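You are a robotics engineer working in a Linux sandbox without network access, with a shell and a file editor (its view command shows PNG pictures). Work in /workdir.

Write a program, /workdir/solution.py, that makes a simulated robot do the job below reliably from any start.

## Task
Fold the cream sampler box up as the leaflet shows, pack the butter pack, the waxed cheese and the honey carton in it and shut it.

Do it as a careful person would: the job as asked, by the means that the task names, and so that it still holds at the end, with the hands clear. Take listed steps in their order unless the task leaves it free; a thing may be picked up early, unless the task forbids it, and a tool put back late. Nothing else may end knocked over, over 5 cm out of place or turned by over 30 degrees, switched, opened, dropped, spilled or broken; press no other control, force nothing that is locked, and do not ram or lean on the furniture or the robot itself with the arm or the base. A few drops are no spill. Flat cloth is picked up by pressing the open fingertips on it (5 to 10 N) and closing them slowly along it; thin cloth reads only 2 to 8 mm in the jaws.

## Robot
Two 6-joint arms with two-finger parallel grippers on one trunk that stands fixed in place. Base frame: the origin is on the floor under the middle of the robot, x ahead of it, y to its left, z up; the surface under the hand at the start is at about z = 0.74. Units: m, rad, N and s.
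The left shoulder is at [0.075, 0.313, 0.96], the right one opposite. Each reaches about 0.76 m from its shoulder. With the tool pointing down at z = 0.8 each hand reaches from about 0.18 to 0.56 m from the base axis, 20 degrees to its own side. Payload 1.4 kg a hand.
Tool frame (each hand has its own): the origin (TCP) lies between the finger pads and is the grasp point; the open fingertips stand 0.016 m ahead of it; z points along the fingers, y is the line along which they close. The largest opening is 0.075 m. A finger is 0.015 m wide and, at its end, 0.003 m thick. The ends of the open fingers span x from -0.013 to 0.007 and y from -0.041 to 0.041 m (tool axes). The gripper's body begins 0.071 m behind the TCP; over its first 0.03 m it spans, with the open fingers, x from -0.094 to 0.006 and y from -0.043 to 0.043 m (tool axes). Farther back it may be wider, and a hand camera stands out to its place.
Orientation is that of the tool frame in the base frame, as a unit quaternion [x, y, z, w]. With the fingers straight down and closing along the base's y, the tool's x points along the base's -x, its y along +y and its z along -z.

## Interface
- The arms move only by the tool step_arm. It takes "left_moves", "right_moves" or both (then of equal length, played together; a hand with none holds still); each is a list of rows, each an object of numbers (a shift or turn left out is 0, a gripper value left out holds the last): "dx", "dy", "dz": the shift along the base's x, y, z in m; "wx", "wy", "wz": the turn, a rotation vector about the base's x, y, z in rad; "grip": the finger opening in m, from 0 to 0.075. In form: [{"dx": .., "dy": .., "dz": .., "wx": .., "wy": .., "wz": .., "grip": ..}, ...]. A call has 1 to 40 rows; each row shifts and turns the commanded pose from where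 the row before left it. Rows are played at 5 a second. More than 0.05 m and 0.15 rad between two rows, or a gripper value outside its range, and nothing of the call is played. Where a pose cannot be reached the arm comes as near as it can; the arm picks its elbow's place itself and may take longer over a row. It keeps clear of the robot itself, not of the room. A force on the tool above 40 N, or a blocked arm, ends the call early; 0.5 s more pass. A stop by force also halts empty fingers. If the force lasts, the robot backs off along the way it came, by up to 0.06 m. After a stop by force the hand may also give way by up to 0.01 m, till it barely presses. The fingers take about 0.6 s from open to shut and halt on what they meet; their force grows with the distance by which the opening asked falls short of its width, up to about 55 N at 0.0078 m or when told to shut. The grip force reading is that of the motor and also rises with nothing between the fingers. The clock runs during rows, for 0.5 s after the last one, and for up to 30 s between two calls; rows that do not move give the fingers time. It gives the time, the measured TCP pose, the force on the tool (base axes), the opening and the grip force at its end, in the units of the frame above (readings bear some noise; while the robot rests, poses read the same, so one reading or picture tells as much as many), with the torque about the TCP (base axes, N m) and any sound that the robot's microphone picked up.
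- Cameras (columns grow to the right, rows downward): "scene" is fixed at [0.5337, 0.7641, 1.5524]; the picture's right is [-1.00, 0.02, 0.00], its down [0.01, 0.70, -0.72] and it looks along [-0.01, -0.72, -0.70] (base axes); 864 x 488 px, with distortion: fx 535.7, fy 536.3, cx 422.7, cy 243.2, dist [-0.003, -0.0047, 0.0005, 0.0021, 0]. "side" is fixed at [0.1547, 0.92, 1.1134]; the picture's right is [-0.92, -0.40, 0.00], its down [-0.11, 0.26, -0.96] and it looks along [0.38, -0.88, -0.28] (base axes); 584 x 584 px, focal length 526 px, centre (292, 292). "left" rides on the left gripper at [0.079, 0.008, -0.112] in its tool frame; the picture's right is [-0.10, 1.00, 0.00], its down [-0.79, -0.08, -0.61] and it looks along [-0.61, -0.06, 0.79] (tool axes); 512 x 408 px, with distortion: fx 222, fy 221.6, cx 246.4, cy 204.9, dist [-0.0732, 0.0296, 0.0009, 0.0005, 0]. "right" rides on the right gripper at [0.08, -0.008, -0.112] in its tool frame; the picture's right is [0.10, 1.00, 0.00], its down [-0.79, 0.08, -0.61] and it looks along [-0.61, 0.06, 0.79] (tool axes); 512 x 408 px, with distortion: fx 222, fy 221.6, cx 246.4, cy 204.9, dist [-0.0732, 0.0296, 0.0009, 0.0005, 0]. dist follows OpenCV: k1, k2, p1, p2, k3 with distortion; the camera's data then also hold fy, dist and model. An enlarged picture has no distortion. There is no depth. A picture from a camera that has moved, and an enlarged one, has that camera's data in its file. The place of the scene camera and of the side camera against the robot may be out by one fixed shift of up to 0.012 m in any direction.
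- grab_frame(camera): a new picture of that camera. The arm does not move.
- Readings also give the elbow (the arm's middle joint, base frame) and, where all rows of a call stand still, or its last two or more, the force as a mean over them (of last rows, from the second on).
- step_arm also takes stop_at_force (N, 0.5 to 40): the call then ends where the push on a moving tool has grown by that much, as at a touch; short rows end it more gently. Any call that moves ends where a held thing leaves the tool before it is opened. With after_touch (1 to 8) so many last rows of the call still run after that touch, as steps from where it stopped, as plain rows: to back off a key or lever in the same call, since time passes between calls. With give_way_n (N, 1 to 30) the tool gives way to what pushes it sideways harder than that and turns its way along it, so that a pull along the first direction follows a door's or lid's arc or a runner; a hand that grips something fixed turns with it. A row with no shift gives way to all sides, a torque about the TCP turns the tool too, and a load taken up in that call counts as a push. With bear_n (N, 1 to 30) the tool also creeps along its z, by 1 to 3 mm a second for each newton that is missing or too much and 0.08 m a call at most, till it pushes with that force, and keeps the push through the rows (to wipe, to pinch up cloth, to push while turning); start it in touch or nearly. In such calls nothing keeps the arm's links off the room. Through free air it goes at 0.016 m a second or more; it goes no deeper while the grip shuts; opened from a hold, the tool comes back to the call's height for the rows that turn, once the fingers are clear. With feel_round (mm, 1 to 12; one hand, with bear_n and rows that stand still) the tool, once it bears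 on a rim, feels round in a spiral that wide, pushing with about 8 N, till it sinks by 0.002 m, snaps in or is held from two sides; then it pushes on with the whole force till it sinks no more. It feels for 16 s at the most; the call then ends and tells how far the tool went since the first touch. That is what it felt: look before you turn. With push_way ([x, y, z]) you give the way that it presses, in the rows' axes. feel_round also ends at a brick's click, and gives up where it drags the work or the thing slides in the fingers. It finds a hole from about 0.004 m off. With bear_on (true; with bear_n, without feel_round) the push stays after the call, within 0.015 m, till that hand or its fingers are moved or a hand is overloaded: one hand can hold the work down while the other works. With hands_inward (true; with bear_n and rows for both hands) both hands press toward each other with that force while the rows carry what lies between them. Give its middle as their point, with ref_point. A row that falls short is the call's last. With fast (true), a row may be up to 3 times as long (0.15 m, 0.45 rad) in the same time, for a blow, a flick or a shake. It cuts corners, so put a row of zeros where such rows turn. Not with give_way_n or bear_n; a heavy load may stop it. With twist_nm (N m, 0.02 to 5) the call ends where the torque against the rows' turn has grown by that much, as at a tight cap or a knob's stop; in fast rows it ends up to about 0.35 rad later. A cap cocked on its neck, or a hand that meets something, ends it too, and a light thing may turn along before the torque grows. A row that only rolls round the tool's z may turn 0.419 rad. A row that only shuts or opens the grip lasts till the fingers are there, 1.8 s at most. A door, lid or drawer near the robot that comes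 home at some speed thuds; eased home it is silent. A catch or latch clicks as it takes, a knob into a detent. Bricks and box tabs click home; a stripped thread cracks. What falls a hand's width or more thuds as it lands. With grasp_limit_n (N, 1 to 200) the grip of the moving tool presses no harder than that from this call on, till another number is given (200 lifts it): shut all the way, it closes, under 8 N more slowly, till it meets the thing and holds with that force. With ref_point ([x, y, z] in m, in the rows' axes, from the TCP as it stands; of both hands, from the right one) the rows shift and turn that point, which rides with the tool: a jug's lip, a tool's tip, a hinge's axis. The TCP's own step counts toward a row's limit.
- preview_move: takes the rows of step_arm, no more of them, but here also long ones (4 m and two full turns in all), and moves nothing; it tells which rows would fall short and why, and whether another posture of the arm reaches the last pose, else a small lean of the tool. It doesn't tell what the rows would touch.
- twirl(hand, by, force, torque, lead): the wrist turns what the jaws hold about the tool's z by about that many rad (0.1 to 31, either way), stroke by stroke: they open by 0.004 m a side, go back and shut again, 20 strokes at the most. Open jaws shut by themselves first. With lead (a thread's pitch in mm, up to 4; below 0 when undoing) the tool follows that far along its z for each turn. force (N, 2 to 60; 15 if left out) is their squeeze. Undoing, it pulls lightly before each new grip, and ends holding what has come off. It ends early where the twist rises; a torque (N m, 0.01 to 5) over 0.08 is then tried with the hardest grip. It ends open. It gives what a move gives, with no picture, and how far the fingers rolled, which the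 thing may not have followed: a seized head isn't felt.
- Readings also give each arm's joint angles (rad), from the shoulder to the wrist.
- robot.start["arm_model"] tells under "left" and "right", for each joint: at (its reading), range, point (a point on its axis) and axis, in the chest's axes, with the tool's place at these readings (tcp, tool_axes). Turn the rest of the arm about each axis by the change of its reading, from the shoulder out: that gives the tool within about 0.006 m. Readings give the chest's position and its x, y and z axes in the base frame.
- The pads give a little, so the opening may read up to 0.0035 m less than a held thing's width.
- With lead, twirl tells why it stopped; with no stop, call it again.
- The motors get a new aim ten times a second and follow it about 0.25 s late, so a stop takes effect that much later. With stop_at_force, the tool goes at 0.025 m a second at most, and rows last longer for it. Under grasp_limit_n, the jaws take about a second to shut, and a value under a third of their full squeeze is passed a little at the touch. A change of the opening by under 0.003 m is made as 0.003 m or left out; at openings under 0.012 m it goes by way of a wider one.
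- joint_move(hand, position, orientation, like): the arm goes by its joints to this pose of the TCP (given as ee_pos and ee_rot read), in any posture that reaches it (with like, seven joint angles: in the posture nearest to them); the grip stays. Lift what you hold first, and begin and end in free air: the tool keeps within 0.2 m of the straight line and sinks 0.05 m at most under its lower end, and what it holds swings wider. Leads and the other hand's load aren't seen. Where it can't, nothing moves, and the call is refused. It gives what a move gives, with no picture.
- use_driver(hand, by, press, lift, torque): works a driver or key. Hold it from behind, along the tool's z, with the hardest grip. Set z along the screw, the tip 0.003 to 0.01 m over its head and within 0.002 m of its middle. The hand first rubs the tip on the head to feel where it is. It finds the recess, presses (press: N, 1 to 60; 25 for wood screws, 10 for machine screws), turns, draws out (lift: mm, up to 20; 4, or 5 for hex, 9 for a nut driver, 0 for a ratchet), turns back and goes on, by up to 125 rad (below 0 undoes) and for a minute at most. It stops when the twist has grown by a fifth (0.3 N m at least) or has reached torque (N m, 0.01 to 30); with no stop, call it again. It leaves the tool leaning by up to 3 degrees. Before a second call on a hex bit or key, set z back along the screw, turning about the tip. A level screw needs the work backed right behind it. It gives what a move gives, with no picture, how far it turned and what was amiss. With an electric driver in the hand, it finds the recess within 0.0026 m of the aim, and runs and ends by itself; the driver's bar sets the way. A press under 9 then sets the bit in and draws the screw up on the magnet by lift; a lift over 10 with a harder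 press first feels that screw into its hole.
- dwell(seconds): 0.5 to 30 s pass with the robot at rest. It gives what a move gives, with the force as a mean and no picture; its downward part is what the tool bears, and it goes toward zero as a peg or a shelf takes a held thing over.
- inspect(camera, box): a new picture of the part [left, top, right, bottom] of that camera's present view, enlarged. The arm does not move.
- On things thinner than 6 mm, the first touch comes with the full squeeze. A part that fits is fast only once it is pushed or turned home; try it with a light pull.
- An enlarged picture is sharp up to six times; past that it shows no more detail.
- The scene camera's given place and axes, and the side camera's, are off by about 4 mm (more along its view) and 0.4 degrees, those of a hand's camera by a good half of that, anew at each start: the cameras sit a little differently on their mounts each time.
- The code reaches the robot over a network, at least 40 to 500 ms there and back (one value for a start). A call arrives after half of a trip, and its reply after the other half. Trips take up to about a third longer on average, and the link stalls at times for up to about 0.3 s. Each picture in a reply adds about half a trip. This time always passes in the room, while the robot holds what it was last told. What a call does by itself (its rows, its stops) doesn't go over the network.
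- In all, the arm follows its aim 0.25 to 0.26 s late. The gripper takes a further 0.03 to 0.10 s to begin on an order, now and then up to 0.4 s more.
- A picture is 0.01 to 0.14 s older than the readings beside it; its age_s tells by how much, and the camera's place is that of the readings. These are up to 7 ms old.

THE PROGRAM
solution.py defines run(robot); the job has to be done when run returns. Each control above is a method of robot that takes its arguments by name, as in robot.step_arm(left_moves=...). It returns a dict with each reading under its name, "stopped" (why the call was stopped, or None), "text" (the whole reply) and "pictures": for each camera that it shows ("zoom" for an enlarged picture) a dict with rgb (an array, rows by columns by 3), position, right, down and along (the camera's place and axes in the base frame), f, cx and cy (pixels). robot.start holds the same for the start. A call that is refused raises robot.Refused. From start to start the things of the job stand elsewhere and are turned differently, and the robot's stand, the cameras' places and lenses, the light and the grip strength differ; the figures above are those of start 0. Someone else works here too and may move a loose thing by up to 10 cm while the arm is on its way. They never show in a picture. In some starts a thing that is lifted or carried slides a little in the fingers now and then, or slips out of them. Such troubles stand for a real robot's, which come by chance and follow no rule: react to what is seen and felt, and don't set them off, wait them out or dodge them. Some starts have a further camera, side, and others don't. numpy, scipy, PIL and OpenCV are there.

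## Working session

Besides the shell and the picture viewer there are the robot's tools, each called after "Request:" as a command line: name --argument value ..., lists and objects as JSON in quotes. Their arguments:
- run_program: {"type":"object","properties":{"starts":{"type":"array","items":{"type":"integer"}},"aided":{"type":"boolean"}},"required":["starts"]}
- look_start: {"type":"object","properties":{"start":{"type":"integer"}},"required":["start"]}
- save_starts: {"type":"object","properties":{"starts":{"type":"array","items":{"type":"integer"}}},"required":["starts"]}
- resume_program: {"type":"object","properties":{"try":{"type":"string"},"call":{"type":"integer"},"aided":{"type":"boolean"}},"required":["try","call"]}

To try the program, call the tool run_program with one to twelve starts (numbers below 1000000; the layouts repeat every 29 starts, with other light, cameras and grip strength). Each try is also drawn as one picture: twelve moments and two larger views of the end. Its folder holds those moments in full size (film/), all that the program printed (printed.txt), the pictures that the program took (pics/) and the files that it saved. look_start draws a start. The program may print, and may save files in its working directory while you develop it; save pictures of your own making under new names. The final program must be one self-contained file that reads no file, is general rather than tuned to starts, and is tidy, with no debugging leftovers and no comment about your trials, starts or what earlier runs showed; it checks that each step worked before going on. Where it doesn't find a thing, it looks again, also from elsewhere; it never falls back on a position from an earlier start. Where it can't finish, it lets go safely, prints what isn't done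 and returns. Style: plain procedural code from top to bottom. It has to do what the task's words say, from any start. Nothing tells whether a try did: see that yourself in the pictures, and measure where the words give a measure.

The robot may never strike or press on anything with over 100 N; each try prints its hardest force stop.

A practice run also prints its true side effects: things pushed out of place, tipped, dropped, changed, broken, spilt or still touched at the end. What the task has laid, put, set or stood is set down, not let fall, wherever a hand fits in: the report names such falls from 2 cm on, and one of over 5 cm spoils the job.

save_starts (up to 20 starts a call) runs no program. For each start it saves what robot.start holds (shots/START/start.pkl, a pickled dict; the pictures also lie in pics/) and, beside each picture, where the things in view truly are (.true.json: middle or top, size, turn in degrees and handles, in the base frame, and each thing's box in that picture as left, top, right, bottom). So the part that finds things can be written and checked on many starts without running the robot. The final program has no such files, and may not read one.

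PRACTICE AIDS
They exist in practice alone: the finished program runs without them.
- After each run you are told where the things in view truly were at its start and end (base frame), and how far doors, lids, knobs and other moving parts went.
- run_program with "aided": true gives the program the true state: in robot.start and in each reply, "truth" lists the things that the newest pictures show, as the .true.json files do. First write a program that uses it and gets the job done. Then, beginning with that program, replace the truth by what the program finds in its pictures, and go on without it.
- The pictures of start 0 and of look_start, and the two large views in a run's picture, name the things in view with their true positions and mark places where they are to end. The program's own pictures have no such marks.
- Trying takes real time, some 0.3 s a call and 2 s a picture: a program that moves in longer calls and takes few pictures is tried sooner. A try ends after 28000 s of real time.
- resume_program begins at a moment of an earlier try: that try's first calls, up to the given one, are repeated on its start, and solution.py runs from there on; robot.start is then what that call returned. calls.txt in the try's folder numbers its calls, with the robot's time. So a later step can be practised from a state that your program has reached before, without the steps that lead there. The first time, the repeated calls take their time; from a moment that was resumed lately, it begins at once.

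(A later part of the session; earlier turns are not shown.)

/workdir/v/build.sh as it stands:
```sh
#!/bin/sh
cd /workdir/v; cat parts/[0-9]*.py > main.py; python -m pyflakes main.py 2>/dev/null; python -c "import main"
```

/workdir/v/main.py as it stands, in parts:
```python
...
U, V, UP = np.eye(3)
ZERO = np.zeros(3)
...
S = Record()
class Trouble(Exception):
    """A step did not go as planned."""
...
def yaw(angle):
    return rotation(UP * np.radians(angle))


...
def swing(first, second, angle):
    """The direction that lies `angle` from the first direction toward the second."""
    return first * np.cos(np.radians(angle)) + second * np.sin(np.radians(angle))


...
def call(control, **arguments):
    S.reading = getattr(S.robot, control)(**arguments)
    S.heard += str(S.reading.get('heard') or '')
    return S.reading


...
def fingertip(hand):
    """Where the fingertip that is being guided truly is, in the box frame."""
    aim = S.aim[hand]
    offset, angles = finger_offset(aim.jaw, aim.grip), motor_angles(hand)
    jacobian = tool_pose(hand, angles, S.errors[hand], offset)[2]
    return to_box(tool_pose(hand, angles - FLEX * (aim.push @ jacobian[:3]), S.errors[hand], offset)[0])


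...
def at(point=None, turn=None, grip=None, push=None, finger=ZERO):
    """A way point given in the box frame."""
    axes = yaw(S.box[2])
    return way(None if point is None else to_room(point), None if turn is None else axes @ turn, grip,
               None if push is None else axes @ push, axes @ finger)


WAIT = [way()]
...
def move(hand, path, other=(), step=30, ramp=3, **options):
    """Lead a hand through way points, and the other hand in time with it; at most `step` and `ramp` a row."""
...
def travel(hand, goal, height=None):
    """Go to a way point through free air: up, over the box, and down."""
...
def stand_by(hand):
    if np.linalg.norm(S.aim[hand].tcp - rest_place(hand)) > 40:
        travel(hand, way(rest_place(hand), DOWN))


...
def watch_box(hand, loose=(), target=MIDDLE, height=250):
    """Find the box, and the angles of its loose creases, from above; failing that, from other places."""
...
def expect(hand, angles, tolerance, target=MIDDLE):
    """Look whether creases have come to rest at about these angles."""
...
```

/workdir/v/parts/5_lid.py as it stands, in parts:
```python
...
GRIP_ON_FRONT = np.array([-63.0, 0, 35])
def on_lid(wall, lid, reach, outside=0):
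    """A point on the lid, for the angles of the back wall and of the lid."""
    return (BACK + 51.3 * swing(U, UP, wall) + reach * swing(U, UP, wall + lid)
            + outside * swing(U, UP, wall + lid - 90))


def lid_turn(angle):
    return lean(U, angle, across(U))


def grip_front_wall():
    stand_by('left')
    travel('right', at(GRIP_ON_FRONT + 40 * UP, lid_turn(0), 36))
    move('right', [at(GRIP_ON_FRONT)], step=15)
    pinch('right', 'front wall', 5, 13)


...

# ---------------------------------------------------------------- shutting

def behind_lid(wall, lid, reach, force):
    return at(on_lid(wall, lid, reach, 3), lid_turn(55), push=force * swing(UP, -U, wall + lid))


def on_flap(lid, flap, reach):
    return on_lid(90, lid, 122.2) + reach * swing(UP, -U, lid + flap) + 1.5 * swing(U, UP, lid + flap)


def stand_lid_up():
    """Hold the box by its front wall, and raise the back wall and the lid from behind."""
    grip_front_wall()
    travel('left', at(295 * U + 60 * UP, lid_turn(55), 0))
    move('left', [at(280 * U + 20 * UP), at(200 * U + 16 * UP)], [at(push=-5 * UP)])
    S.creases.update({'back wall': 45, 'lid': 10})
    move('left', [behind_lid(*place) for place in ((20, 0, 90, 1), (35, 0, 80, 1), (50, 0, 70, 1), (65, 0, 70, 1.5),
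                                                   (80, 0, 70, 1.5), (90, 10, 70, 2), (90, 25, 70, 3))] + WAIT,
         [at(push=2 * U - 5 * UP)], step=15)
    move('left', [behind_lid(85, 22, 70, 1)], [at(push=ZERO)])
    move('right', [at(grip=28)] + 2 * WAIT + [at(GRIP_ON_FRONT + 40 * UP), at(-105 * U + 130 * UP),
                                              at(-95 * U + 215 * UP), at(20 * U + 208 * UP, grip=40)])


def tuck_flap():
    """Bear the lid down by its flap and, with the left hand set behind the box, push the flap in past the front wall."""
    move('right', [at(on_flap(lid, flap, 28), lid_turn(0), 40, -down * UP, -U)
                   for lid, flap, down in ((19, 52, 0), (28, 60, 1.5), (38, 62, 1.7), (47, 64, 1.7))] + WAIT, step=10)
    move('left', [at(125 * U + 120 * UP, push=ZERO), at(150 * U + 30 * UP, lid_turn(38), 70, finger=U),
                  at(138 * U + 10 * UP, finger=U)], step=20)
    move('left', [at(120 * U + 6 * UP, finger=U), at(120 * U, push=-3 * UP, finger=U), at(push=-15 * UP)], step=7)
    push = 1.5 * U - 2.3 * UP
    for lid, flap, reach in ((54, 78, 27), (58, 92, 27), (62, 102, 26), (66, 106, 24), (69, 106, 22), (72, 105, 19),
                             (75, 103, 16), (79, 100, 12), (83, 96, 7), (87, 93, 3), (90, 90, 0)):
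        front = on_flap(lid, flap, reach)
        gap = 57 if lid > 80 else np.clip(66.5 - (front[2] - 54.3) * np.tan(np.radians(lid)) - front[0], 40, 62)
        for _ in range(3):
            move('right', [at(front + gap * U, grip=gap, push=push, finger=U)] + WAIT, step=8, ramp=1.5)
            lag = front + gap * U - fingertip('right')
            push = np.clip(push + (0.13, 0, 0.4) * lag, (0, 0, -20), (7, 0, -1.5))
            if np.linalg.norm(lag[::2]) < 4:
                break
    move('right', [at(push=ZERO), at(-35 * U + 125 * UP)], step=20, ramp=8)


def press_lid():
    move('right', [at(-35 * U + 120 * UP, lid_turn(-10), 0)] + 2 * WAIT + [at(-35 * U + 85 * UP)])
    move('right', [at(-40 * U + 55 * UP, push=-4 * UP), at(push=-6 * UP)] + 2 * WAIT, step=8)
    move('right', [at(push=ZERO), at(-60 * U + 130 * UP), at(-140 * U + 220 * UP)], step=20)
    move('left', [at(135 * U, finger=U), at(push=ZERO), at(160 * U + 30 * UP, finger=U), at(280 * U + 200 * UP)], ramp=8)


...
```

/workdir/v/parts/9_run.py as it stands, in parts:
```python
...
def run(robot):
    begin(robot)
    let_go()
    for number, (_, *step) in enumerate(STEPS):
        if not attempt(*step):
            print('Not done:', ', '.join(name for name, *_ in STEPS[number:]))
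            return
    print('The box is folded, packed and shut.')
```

```bash
cd /workdir && python v/sh.py; python v/sh.py - t 608 660 | cut -c1-170
```

```text
# 085_start1
  600 box r ok 0.98/301 [360.2 -49.  448.9] err [-1.2  2.4  0.1] wt=81/88 bw=16/16 lid=0/-0
  645 box l ok 0.93/284 [361.4 -49.3 448.9] err [ 0.   1.2 -0.9] bw=53/51 lid=45/47 fl=59/45
  645 !! the back wall stands at 53 degrees
== 21 shutting the box FAILED n=645 t=1356 cpu=1 [360. -46.  90.] lid=47 bw=51 Lw=103 Rs=90 Lbe=96 Rbe=96 fl=45 Rw=103 Rfe=90 Ls=89 fw=89 wt=86 iw=93 Lfe=90  but[ 4.  0. 19.] wax[ 3. 53. 19.] hon[  3. -57.  19.]
# 085_start1
608 stand_lid_up:1331 R[19.1 -0.5 207.7] e[0.9 0.5 0.3] F[-5. 4.4 -3.4] w39.6 box [-0.4 -1.2] 1 wt=85
609 tuck_flap:1337 R[-51.5 1.1 134.3] e[2. -1.1 -6.8] F[-0.5 -2.1 5.3] w39.4 box [-0.4 -1.2] 1 lid=58 bw=79
610 tuck_flap:1339 L[138.6 1.5 11.4] e[-0.6 -1.5 -1.4] F[0.2 1.1 0.5] w70.0 box [0.6 -1.2] 1 Lbe=93
611 tuck_flap:1341 L[117.8 0.2 8.] e[2.2 -0.2 -8.] F[5.3 2.9 18.2] w70.6 box [-0.4 -1.2] 1 lid=44 bw=91
612 tuck_flap:1348 R[-7.7 0. 109.1] e[0.8 -0. -1.4] F[-2.3 0.6 4.2] w46.9 box [-0.4 -1.2] 1 lid=52 fl=71
613 tuck_flap:1348 R[-2.9 0.4 96.1] e[4.3 -0.4 -1.2] F[-2.2 -0. 3.2] w54.1 box [-0.4 -1.2] 1 lid=58 fl=76
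614 tuck_flap:1348 R[-2.7 0.7 91.9] e[4.2 -0.7 3.] F[-2.5 0.9 2.] w54.1 box [-0.4 -1.2] 1 lid=60
615 tuck_flap:1348 R[-1.1 1.1 92.1] e[2.6 -1.1 2.8] F[-3.5 -0.7 2.2] w54.1 box [-0.4 -1.2] 1 fl=82
616 tuck_flap:1348 R[6.2 1.3 88.1] e[1.4 -1.3 -2.5] F[-2.7 -0.6 3.] w58.4 box [-0.4 -1.2] 1 fl=92
617 tuck_flap:1348 R[8.7 1.2 80.9] e[2.5 -1.2 -1.9] F[-2.8 -1.2 5.] w61.7 box [-0.4 -1.2] 1 lid=63 fl=94
618 tuck_flap:1348 R[9.1 1.4 80.3] e[1.9 -1.4 -5.5] F[-4.6 0.3 5.6] w61.7 box [-0.4 -1.2] 1
619 tuck_flap:1348 R[7.9 1.3 74.8] e[3.1 -1.3 0.] F[-4.3 0.1 4.4] w61.7 box [-0.4 -1.2] 1 lid=69 fl=91
620 tuck_flap:1348 R[7.9 1.3 74.4] e[1.9 -1.3 -2.7] F[-4.6 -0.3 6.1] w61.7 box [-0.4 -1.2] 1
621 tuck_flap:1348 R[7.8 1.3 74.4] e[0.6 -1.3 -5.9] F[-3.9 0. 10.] w61.7 box [-0.4 -1.2] 1
622 tuck_flap:1348 R[7.9 1. 74.5] e[0.6 -1. -6.] F[-3.2 -1.6 12.5] w61.8 box [-0.4 -1.2] 1
623 tuck_flap:1348 R[8.1 0.9 74.5] e[0.3 -0.9 -6.] F[-3.1 0.1 14.7] w61.9 box [-0.4 -1.2] 1
624 tuck_flap:1348 R[8.3 0.9 73.9] e[-1.4 -0.9 -9.8] F[-3. -1.3 17.9] w62.0 box [-0.4 -1.2] 1
625 tuck_flap:1348 R[8.3 0.3 74.] e[-1.4 -0.3 -9.9] F[-3.4 -0.5 21.4] w62.2 box [-0.4 -1.2] 1
626 tuck_flap:1348 R[8.3 0.1 73.9] e[-1.5 -0.1 -9.8] F[-4.6 1.5 23.7] w62.2 box [-0.4 -1.2] 1
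627 tuck_flap:1348 R[5.2 -0.3 74.6] e[-4.6 0.3 -13.9] F[-2.1 0.4 26.9] w60.2 box [-0.4 -1.2] 1
628 tuck_flap:1348 R[5.2 -0.5 74.7] e[-4.6 0.5 -14.] F[-1.7 0.5 25.9] w60.2 box [-0.4 -1.2] 1
629 tuck_flap:1348 R[5.2 -0.6 74.8] e[-4.6 0.6 -14.1] F[-1.4 1.4 26.8] w60.2 box [-0.4 -1.2] 1
630 tuck_flap:1348 R[5.1 -0.5 74.3] e[-5.1 0.5 -18.1] F[-1.4 0.1 28.2] w60.1 box [-0.4 -1.2] 1
631 tuck_flap:1348 R[3. -0.7 73.8] e[-3. 0.7 -17.6] F[0.9 0.3 28.6] w60.1 box [-0.4 -1.2] 1
632 tuck_flap:1348 R[3.4 -0.4 73.7] e[-3.5 0.4 -17.5] F[-0.7 1.2 28.7] w60.0 box [-0.4 -1.2] 1 fl=93
633 tuck_flap:1348 R[3.4 0.1 72.7] e[-3.6 -0.1 -19.9] F[-0.6 0.5 30.1] w60.0 box [-0.4 -1.2] 1
634 tuck_flap:1348 R[2.9 -0.6 72.6] e[-3.1 0.6 -19.8] F[-0.2 -0.5 28.4] w60.0 box [-0.4 -1.2] 1
635 tuck_flap:1348 R[2.8 -0.3 71.7] e[-3. 0.3 -18.9] F[-0.5 1.9 28.9] w60.0 box [-0.4 -1.2] 1 Lbe=95
636 tuck_flap:1353 R[-34.8 1.4 120.5] e[-0.2 -1.4 4.5] F[-0.8 -0.1 -0.1] w56.6 box [-0.4 -1.2] 1 lid=51 fl=57
637 press_lid:1357 R[-36.3 -0.3 89.] e[1.3 0.3 -4.] F[0.5 0.9 2.6] w0.0 box [-0.4 -1.2] 1 lid=70
638 press_lid:1358 R[-39.8 -0.7 58.4] e[-0.2 0.7 -3.4] F[0.4 -0.1 7.9] w0.0 box [-0.4 -1.2] 1 lid=86 fl=29
639 press_lid:1359 R[-138.5 0.6 216.1] e[-1.5 -0.6 3.9] F[0.2 0.3 -1.2] w0.0 box [-1.4 -1.2] 1 lid=58 fl=45
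640 press_lid:1360 L[278.5 2.3 197.7] e[1.5 -2.3 2.3] F[-2. 2.7 -2.6] w70.0 box [-1.4 -1.2] 1 lid=47 bw=51
642 stand_by:307 R[-291.1 63.8 229.3] e[-1.2 0.7 0.7] F[1.5 -0.6 -1.3] w0.0 box [-1.4 -1.2] 1
643 watch_box:897 L[102.5 22. 251.7] e[0.1 -1. -1.7] F[1.4 1.6 -2.] w0.0 box [-1.4 -1.2] 1
644 watch_box:897 L[102.5 22. 251.7] e[0.1 -1. -1.7] F[1.2 0.7 -1.1] w0.0 box [-1.4 -1.2] 1
```

```bash
cd /workdir
python - <<'E'
p='v/parts/5_lid.py'; s=open(p).read()
a=s.index('def tuck_flap'); b=s.index('def press_lid')
s=s[:a]+'''def back_the_box():
    """Bear the lid halfway down by its flap, and set the left hand behind the box: one finger on the table, one at the wall."""
    move('right', [at(on_flap(lid, flap, 28), lid_turn(0), 40, -down * UP, -U)
                   for lid, flap, down in ((19, 52, 0), (28, 60, 1.5), (38, 62, 1.7), (47, 64, 1.7))] + WAIT, step=10)
    move('left', [at(125 * U + 120 * UP, push=ZERO), at(150 * U + 30 * UP, lid_turn(38), 70, finger=U),
                  at(138 * U + 10 * UP, finger=U)], step=20)
    move('left', [at(120 * U + 6 * UP, finger=U), at(120 * U, push=-3 * UP, finger=U), at(push=-15 * UP)], step=7)


def lower_lid(*stages):
    """Lead one finger on the lid and one on the flap through stages, pushing as they lag; give the height left."""
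    for lid, flap, reach, inward in stages:
        rear = on_lid(90, lid, 70, 1.5)
        span = rear - on_flap(lid, flap, reach) - inward * U
        turn, push = lid_turn(-np.degrees(np.arctan2(span[2], span[0]))), yaw(-S.box[2]) @ S.aim['right'].push
        for _ in range(3):
            move('right', [at(rear, turn, np.linalg.norm(span), push, U)] + WAIT, step=8, ramp=1.5)
            lag = rear - fingertip('right')
            push = np.clip(push + (0.13, 0, 0.4) * lag, (0, 0, -13), (6, 0, -1.5))
            if abs(lag[0]) < 2 and abs(lag[2]) < 4:
                break
    return -lag[2]


def tuck_flap():
    """Bend the flap in as the lid comes down; where it lands on the front wall, rise and bend it farther."""
    lower_lid((54, 78, 28, 1), (58, 92, 28, 2))
    for inward in (4, 7, 10):
        lower_lid((62, 100, 28, inward), (66, 104, 28, inward), (69, 104, 28, inward), (72, 102, 27, inward))
        if lower_lid((76, 100, 23, inward), (81, 97, 14, inward / 2)) < 7:
            lower_lid((86, 93, 5, -3), (91, 90, -4, -5))
            move('right', 5 * WAIT + [at(push=ZERO), at(10 * U + 125 * UP, finger=U)], step=20, ramp=8)
            return
        move('right', [at(push=3 * U - 2 * UP)])
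    raise Trouble('the flap does not go in')


'''+s[b:]
s=s.replace("    stand_lid_up()\n    tuck_flap()","    stand_lid_up()\n    back_the_box()\n    tuck_flap()")
open(p,'w').write(s)
E
sh v/build.sh
```

```text
(no output)
```

Request:
resume_program --try "084_start1" --call 597 --aided true

```text
start 1: the program ran to its end; ended at 1358 s after 50 calls; force stops 0; side effects: none; picture: runs/086_start1/film.png
truly, at the start (base frame, m): cream sampler box middle [0.407, 0.057, 0.741], turned 109.0 degrees; butter pack middle [0.435, 0.307, 0.756], turned -62.0 degrees; cream sampler box inside top [0.406, 0.056, 0.743], turned 109.0 degrees; waxed cheese middle [0.262, 0.276, 0.756], turned 175.0 degrees; honey carton middle [0.245, -0.26, 0.756], turned -163.0 degrees; cream sampler box lid middle [0.238, -0.002, 0.741], turned to -0.0 degrees (shut 90.0, open 0.0); cream sampler box back wall middle [0.32, 0.026, 0.741], turned to -0.0 degrees (shut 90.0, open 0.0); cream sampler box left lid wing middle [0.274, -0.113, 0.741], turned to 0.0 degrees (shut 90.0, open 0.0); cream sampler box right side middle [0.365, 0.177, 0.741], turned to 0.0 degrees (shut 90.0, open 0.0); cream sampler box left back ear middle [0.363, -0.093, 0.741], turned to 0.0 degrees (shut 90.0, open 0.0); cream sampler box right back ear middle [0.279, 0.146, 0.741], turned to 0.0 degrees (shut 90.0, open 0.0); cream sampler box lid flap middle [0.16, -0.03, 0.741], turned to 0.0 degrees (shut 90.0, open 0.0); cream sampler box right lid wing middle [0.197, 0.106, 0.741], turned to 0.0 degrees (shut 90.0, open 0.0); cream sampler box right front ear middle [0.452, 0.207, 0.741], turned to -0.0 degrees (shut 90.0, open 0.0); cream sampler box left side middle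 [0.449, -0.063, 0.741], turned to 0.0 degrees (shut 90.0, open 0.0); cream sampler box front wall middle [0.494, 0.087, 0.741], turned to -0.0 degrees (shut 90.0, open 0.0)
truly, at the end (base frame, m): cream sampler box middle [0.361, -0.045, 0.741], turned -1.0 degrees; butter pack middle [0.361, -0.042, 0.759], turned 90.0 degrees; cream sampler box inside top [0.361, -0.044, 0.743], turned -1.0 degrees; waxed cheese middle [0.307, -0.042, 0.759], turned 179.0 degrees; honey carton middle [0.417, -0.043, 0.759], turned -1.0 degrees; cream sampler box lid middle [0.361, -0.038, 0.791], turned to 94.0 degrees (shut 90.0, open 0.0); cream sampler box back wall middle [0.361, 0.022, 0.767], turned to 87.7 degrees (shut 90.0, open 0.0); cream sampler box left back ear middle [0.288, 0.019, 0.767], turned to 89.5 degrees (shut 90.0, open 0.0); cream sampler box right back ear middle [0.434, 0.017, 0.767], turned to 89.5 degrees (shut 90.0, open 0.0); cream sampler box left lid wing middle [0.268, -0.04, 0.772], turned to 103.2 degrees (shut 90.0, open 0.0); cream sampler box left side middle [0.259, -0.044, 0.767], turned to 89.7 degrees (shut 90.0, open 0.0); cream sampler box wall top middle [0.36, -0.109, 0.793], turned to 85.2 degrees (shut 90.0, open 0.0); cream sampler box right lid wing middle [0.453, -0.042, 0.772], turned to 103.2 degrees (shut 90.0, open 0.0); cream sampler box lid flap middle [0.36, -0.101, 0.768], turned to 85.8 degrees (shut 90.0, open 0.0); cream sampler box right side middle [0.462, -0.047, 0.767], turned to 89.7 degrees (shut 90.0, open 0.0); cream sampler box inner wall middle [0.36, -0.105, 0.768], turned to 94.0 degrees (shut 90.0, open 0.0)
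truly, parts that move: cream sampler box lid turns from 90 (shut) to 0 (open) degrees: -0 at the start, -0.4 to 94 on the way, 94 at the end; cream sampler box back wall turns from 90 (shut) to 0 (open) degrees: -0 at the start, -0 to 90.7 on the way, 87.7 at the end; cream sampler box left lid wing turns from 90 (shut) to 0 (open) degrees: 0 at the start, 0 to 103.4 on the way, 103.2 at the end; cream sampler box right side turns from 90 (shut) to 0 (open) degrees: 0 at the start, 0 to 89.7 on the way, 89.7 at the end; cream sampler box left back ear turns from 90 (shut) to 0 (open) degrees: 0 at the start, 0 to 94.6 on the way, 89.5 at the end; cream sampler box right back ear turns from 90 (shut) to 0 (open) degrees: 0 at the start, 0 to 95 on the way, 89.5 at the end; cream sampler box lid flap turns from 90 (shut) to 0 (open) degrees: 0 at the start, 0 to 108.5 on the way, 85.8 at the end; cream sampler box right lid wing turns from 90 (shut) to 0 (open) degrees: 0 at the start, 0 to 103.5 on the way, 103.2 at the end
```

```bash
cd /workdir && python v/sh.py; python v/sh.py - t 611 680 | cut -c1-170
```

```text
# 086_start1
  600 box r ok 0.97/300 [360.5 -49.3 448.9] err [-0.8  2.2  0.1] wt=81/88 bw=16/16 lid=1/-0
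  647 box l ok 0.88/290 [361.2 -49.2 448.8] err [-1.2  0.2 -0. ] bw=88/88 lid=93/94 fl=59/86 Lbe=96/90 Rbe=97/90
== 21 shutting the box ok n=647 t=1357 cpu=1 [361. -45.  89.] lid=94 bw=88 Lw=103 Rs=90 Lbe=90 Rbe=90 fl=86 Rw=103 Rfe=90 Ls=90 fw=90 wt=85 iw=94 Lfe=90  but[ 3.   0.1 19. ] wax[ 2.1 54.  19. ] hon[  3. -56.  19.]
# 086_start1
611 back_the_box:1341 L[118.2 -0.4 8.5] e[1.8 0.4 -8.5] F[3.6 0.2 16.9] w70.6 box [-0.2 -0.8] 1 lid=44 bw=91
612 lower_lid:1351 R[5.2 1. 95.7] e[5.6 -1. -0.6] F[-1.6 0.7 -0.2] w64.7 box [-0.2 -0.8] 1 lid=55 fl=63
613 lower_lid:1351 R[6.7 0.5 94.3] e[4. -0.5 0.9] F[1.3 -2.9 1.] w64.7 box [-0.2 -0.8] 1 fl=65
614 lower_lid:1351 R[7.6 1. 94.1] e[3.1 -1. 1.1] F[-2.5 0.9 0.5] w64.8 box [-0.2 -0.8] 1 fl=68
615 lower_lid:1351 R[2.8 1.2 87.7] e[5.1 -1.2 3.5] F[-0.3 -1.5 0.5] w59.0 box [-0.2 -0.8] 0 lid=61 fl=78
616 lower_lid:1351 R[3. 1.4 87.8] e[4.9 -1.4 3.4] F[-3. 1.8 1.] w59.0 box [-0.2 -0.8] 0
617 lower_lid:1351 R[4.3 1.6 88.8] e[3.6 -1.6 2.4] F[-2.2 -0.6 0.8] w59.2 box [-0.2 -0.8] 0 fl=82
618 lower_lid:1351 R[-0.4 1.4 84.2] e[5.8 -1.4 2.8] F[-3.2 -2.6 2.5] w53.4 box [-0.2 -0.8] 0 lid=65 fl=91
619 lower_lid:1351 R[0.3 1.6 83.3] e[5.1 -1.6 3.7] F[-5.3 1.8 0.4] w53.4 box [-0.2 -0.8] 0 fl=93
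620 lower_lid:1351 R[1.7 1.8 83.9] e[3.7 -1.8 3.1] F[-4.8 1.8 0.7] w53.4 box [-0.2 -1.8] 0 fl=97
621 lower_lid:1351 R[-0.7 1.8 79.7] e[3.8 -1.8 3.] F[-3. 0. 1.2] w50.8 box [-0.2 -1.8] 0 lid=68 fl=101
622 lower_lid:1351 R[-0.2 2. 80.3] e[3.4 -2. 2.4] F[-4.6 -0.7 1.9] w50.8 box [-0.2 -1.8] 0 fl=103
623 lower_lid:1351 R[0.4 2.2 80.2] e[2.8 -2.2 2.5] F[-5.4 -1.3 2.] w50.9 box [-0.2 -1.8] 0
624 lower_lid:1351 R[0.4 1.8 76.2] e[1.3 -1.8 3.1] F[-4.7 -1.7 0.8] w50.8 box [-0.2 -1.8] 0 lid=72 fl=108
625 lower_lid:1351 R[-0.3 1.9 71.8] e[0.7 -1.9 4.] F[-3.8 -0.8 0.1] w50.8 box [-0.2 -1.8] 0 lid=75
626 lower_lid:1351 R[-0.3 1.8 71.8] e[0.7 -1.8 4.] F[-4.3 0.8 1.] w50.8 box [-0.2 -1.8] 0
627 lower_lid:1351 R[-0.2 2. 71.8] e[0.6 -2. 4.1] F[-4.3 0.8 0.9] w50.8 box [-0.2 -1.8] 0
628 lower_lid:1351 R[-0.4 2.1 71.1] e[-0.6 -2.1 0.1] F[-4.6 0. 1.8] w50.8 box [-0.2 -1.8] 0
629 lower_lid:1351 R[0.8 2.2 71.5] e[-3.2 -2.2 -6.2] F[-6.5 2.7 3.] w50.9 box [-0.2 -1.8] 0
630 lower_lid:1351 R[0.8 1.8 69.9] e[-3.2 -1.8 -4.7] F[-5.3 -0.4 4.7] w50.9 box [-0.2 -1.8] 0
631 lower_lid:1351 R[-0.3 1.9 65.] e[-2.1 -1.9 0.3] F[-7.7 3.2 4.1] w51.4 box [-0.2 -1.8] 0 lid=80 fl=106
632 lower_lid:1351 R[1.7 1.2 56.7] e[-4.9 -1.2 2.5] F[-5.9 4. 3.9] w57.4 box [-0.2 -1.8] 0 lid=86 fl=93
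633 lower_lid:1351 R[1.7 1.1 56.7] e[-5. -1.1 2.5] F[-2.5 1.5 2.7] w57.4 box [-0.2 -1.8] 0
634 lower_lid:1351 R[1.6 0.9 56.8] e[-4.8 -0.9 2.4] F[-1.8 0.7 1.7] w57.4 box [-0.2 -1.8] 0
635 lower_lid:1351 R[3.6 0.7 53.5] e[-7.1 -0.7 -0.4] F[-2. 1.8 1.8] w57.1 box [-0.2 -1.8] 0 lid=89 fl=91
636 lower_lid:1351 R[3.7 0.2 52.] e[-7.2 -0.2 1.] F[-1. -0.1 1.8] w57.1 box [-0.2 -1.8] 0
637 lower_lid:1351 R[2.8 -0.1 51.1] e[-6.4 0.1 1.9] F[-0.9 0.8 2.4] w57.2 box [-0.2 -1.8] 0 lid=91 fl=89
638 tuck_flap:1366 R[9.8 1.8 120.4] e[0.2 -1.8 4.6] F[-1.7 2.2 -1.6] w57.2 box [-0.2 -1.8] 0
639 press_lid:1373 R[-34.4 0.5 86.9] e[-0.6 -0.5 -1.9] F[0.9 -0.7 1.9] w0.0 box [-0.2 -1.8] 0
640 press_lid:1374 R[-43. 2.7 47.9] e[3. -2.7 7.1] F[-0.2 -0.2 2.2] w0.0 box [-0.2 -1.8] 0
641 press_lid:1375 R[-139.8 1.5 216.4] e[-0.2 -1.5 3.6] F[0.2 -1. -0.5] w0.0 box [-1.2 -1.9] 0
642 press_lid:1376 L[279. 0.7 200.8] e[1. -0.7 -0.8] F[-1.7 4.5 -1.2] w70.0 box [-0.2 -1.8] 0 lid=94 bw=88 Lbe=90 fl=86
644 stand_by:307 R[-290.7 64.2 228.9] e[-1.4 0.7 1.1] F[0. -1.5 0.6] w0.0 box [-0.2 -1.8] 0 Rbe=90
645 watch_box:897 L[102.9 22.9 251.2] e[-0.3 -2. -1.2] F[1.2 1.4 -1.6] w0.0 box [-0.2 -1.8] 0
646 watch_box:897 L[102.9 22.9 251.2] e[-0.3 -2. -1.2] F[0.9 1.2 -1.7] w0.0 box [-0.2 -1.8] 0
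```

View /workdir/runs/086_start1/film.png

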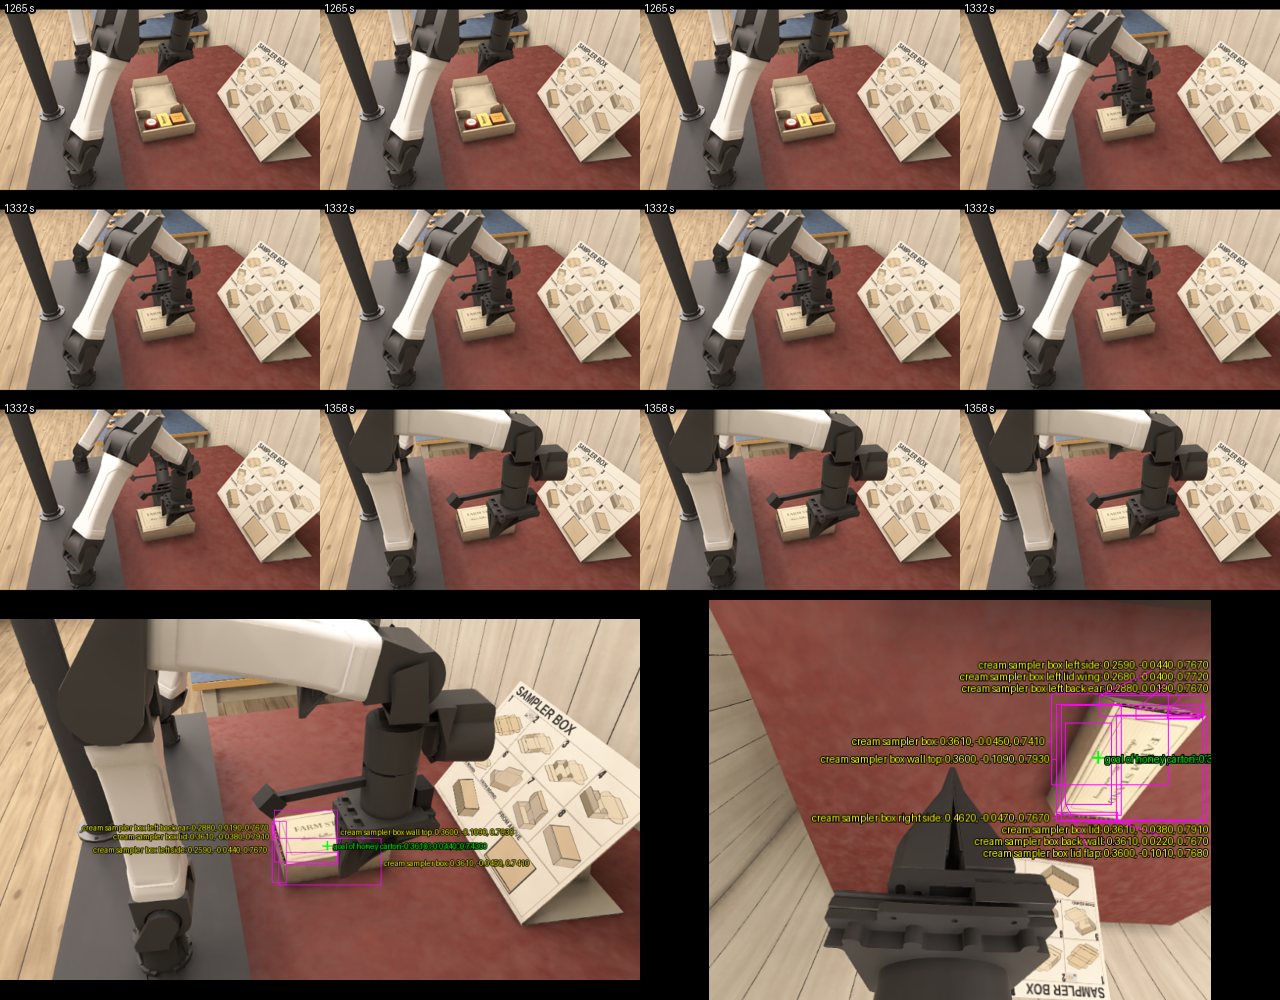

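```bash
cd /workdir
python - <<'E'
p='v/parts/5_lid.py'; s=open(p).read()
a=s.index('# ---------------------------------------------------------------- shutting')
s=s[:a]+'''# ---------------------------------------------------------------- shutting

def on_flap(wall, lid, flap, reach):
    return on_lid(wall, lid, 122.2) + reach * swing(U, UP, wall + lid + flap) + 1.5 * swing(U, UP, wall + lid + flap - 90)


def raised(slope):
    """The angles of back wall and lid at a slope of the lid: the wall gives first, until it stands upright."""
    wall = min(slope - S.creases['lid'], 90)
    return wall, slope - wall


def stand_lid_up():
    """Raise the back wall and the lid from behind; while they lie low, the box is held by its front wall for that."""
    def behind(slope, force):
        return at(on_lid(*raised(slope), max(70, 102 - 0.62 * slope), 3), lid_turn(55), push=force * swing(UP, -U, slope))

    low = S.creases['back wall'] + S.creases['lid'] < 60
    if low:
        grip_front_wall()
        travel('left', at(295 * U + 60 * UP, lid_turn(55), 0))
        move('left', [at(280 * U + 20 * UP), at(200 * U + 16 * UP)], [at(push=-5 * UP)])
        move('left', [behind(*stage) for stage in ((20, 1), (35, 1), (50, 1), (65, 1.5), (80, 1.5), (100, 2), (115, 3))]
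             + WAIT, [at(push=2 * U - 5 * UP)], step=15)
        move('left', [behind(107, 1)], [at(push=ZERO)])
        move('right', [at(grip=28)] + 2 * WAIT + [at(GRIP_ON_FRONT + 40 * UP), at(-105 * U + 130 * UP)])
    else:
        travel('left', at(190 * U + 110 * UP, lid_turn(55), 0))
        move('left', [behind(slope, 1) for slope in (80, 95, 107)], step=10)
    travel('right', at(on_flap(*raised(104), S.creases['flap'], 26) + 25 * UP, lid_turn(0), 40, finger=-U), 220)


def back_the_box():
    """Bear the lid halfway down by its flap, and set the left fingers behind the box, on the table and at the wall."""
    move('right', [at(on_flap(*raised(slope), flap, 27), push=-down * UP, finger=-U) for slope, flap, down
                   in ((104, S.creases['flap'], 0), (118, 60, 1.5), (128, 62, 1.7), (137, 64, 1.7))] + WAIT, step=10)
    move('left', [at(125 * U + 120 * UP, push=ZERO), at(150 * U + 30 * UP, lid_turn(38), 70, finger=U),
                  at(138 * U + 10 * UP, finger=U)], step=20)
    move('left', [at(120 * U + 6 * UP, finger=U), at(120 * U, push=-3 * UP, finger=U), at(push=-15 * UP)], step=7)


def lower_lid(*stages):
    """Lead one finger on the lid and one on the flap through stages, pushing as they lag; give the height left."""
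    for lid, flap, reach, inward in stages:
        rear = on_lid(90, lid, 70, 1.5)
        span = rear - on_flap(90, lid, flap, reach) - inward * U
        turn, push = lid_turn(-np.degrees(np.arctan2(span[2], span[0]))), yaw(-S.box[2]) @ S.aim['right'].push
        for _ in range(3):
            move('right', [at(rear, turn, np.linalg.norm(span), push, U)] + WAIT, step=8, ramp=1.5)
            lag = rear - fingertip('right')
            push = np.clip(push + (0.13, 0, 0.4) * lag, (0, 0, -13), (6, 0, -1.5))
            if abs(lag[0]) < 2 and abs(lag[2]) < 4:
                break
    return -lag[2]


def tuck_flap():
    """Bend the flap in as the lid comes down; where it lands on the front wall, rise and bend it farther."""
    lower_lid((54, 78, 28, 1), (58, 92, 28, 2))
    for inward in (4, 7, 10):
        lower_lid((62, 100, 28, inward), (66, 104, 28, inward), (69, 104, 28, inward), (72, 102, 27, inward))
        if lower_lid((76, 100, 23, inward), (81, 97, 14, inward / 2)) < 7:
            lower_lid((86, 93, 5, -3), (90, 90, -4, -5))
            return
        move('right', [at(push=3 * U - 2 * UP)])
    raise Trouble('the flap does not go in')


def shut():
    """Shut the lid with its flap inside the front wall, and see that it stays shut."""
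    watch_box('right', ['back wall', 'lid'])
    stand_lid_up()
    S.creases.update({'back wall': 50, 'lid': 45})
    back_the_box()
    tuck_flap()
    move('right', 5 * WAIT + [at(push=ZERO), at(10 * U + 125 * UP, finger=U), at(-140 * U + 220 * UP)], step=20, ramp=8)
    move('left', [at(push=ZERO), at(160 * U + 30 * UP, finger=U), at(280 * U + 200 * UP)], ramp=8)
    call('dwell', seconds=10)
    expect('left', {'back wall': 90, 'lid': 90}, 8)


'''
s=s.replace("""    S.creases.update({'back wall': 50, 'lid': 45})
    back_the_box()
""","""    back_the_box()
    S.creases.update({'back wall': 50, 'lid': 45})
""")
open(p,'w').write(s)
p='v/parts/9_run.py'; s=open(p).read()
s=s.replace("    print('The box is folded, packed and shut.')","    stand_by('left')\n    print('The box is folded, packed and shut.')")
open(p,'w').write(s)
E
sh v/build.sh; cat > solution.py <<'E'
import sys; sys.path.insert(0,'/workdir/v')
import dev
def run(robot): dev.run(robot)
E
```

```text
(no output)
```

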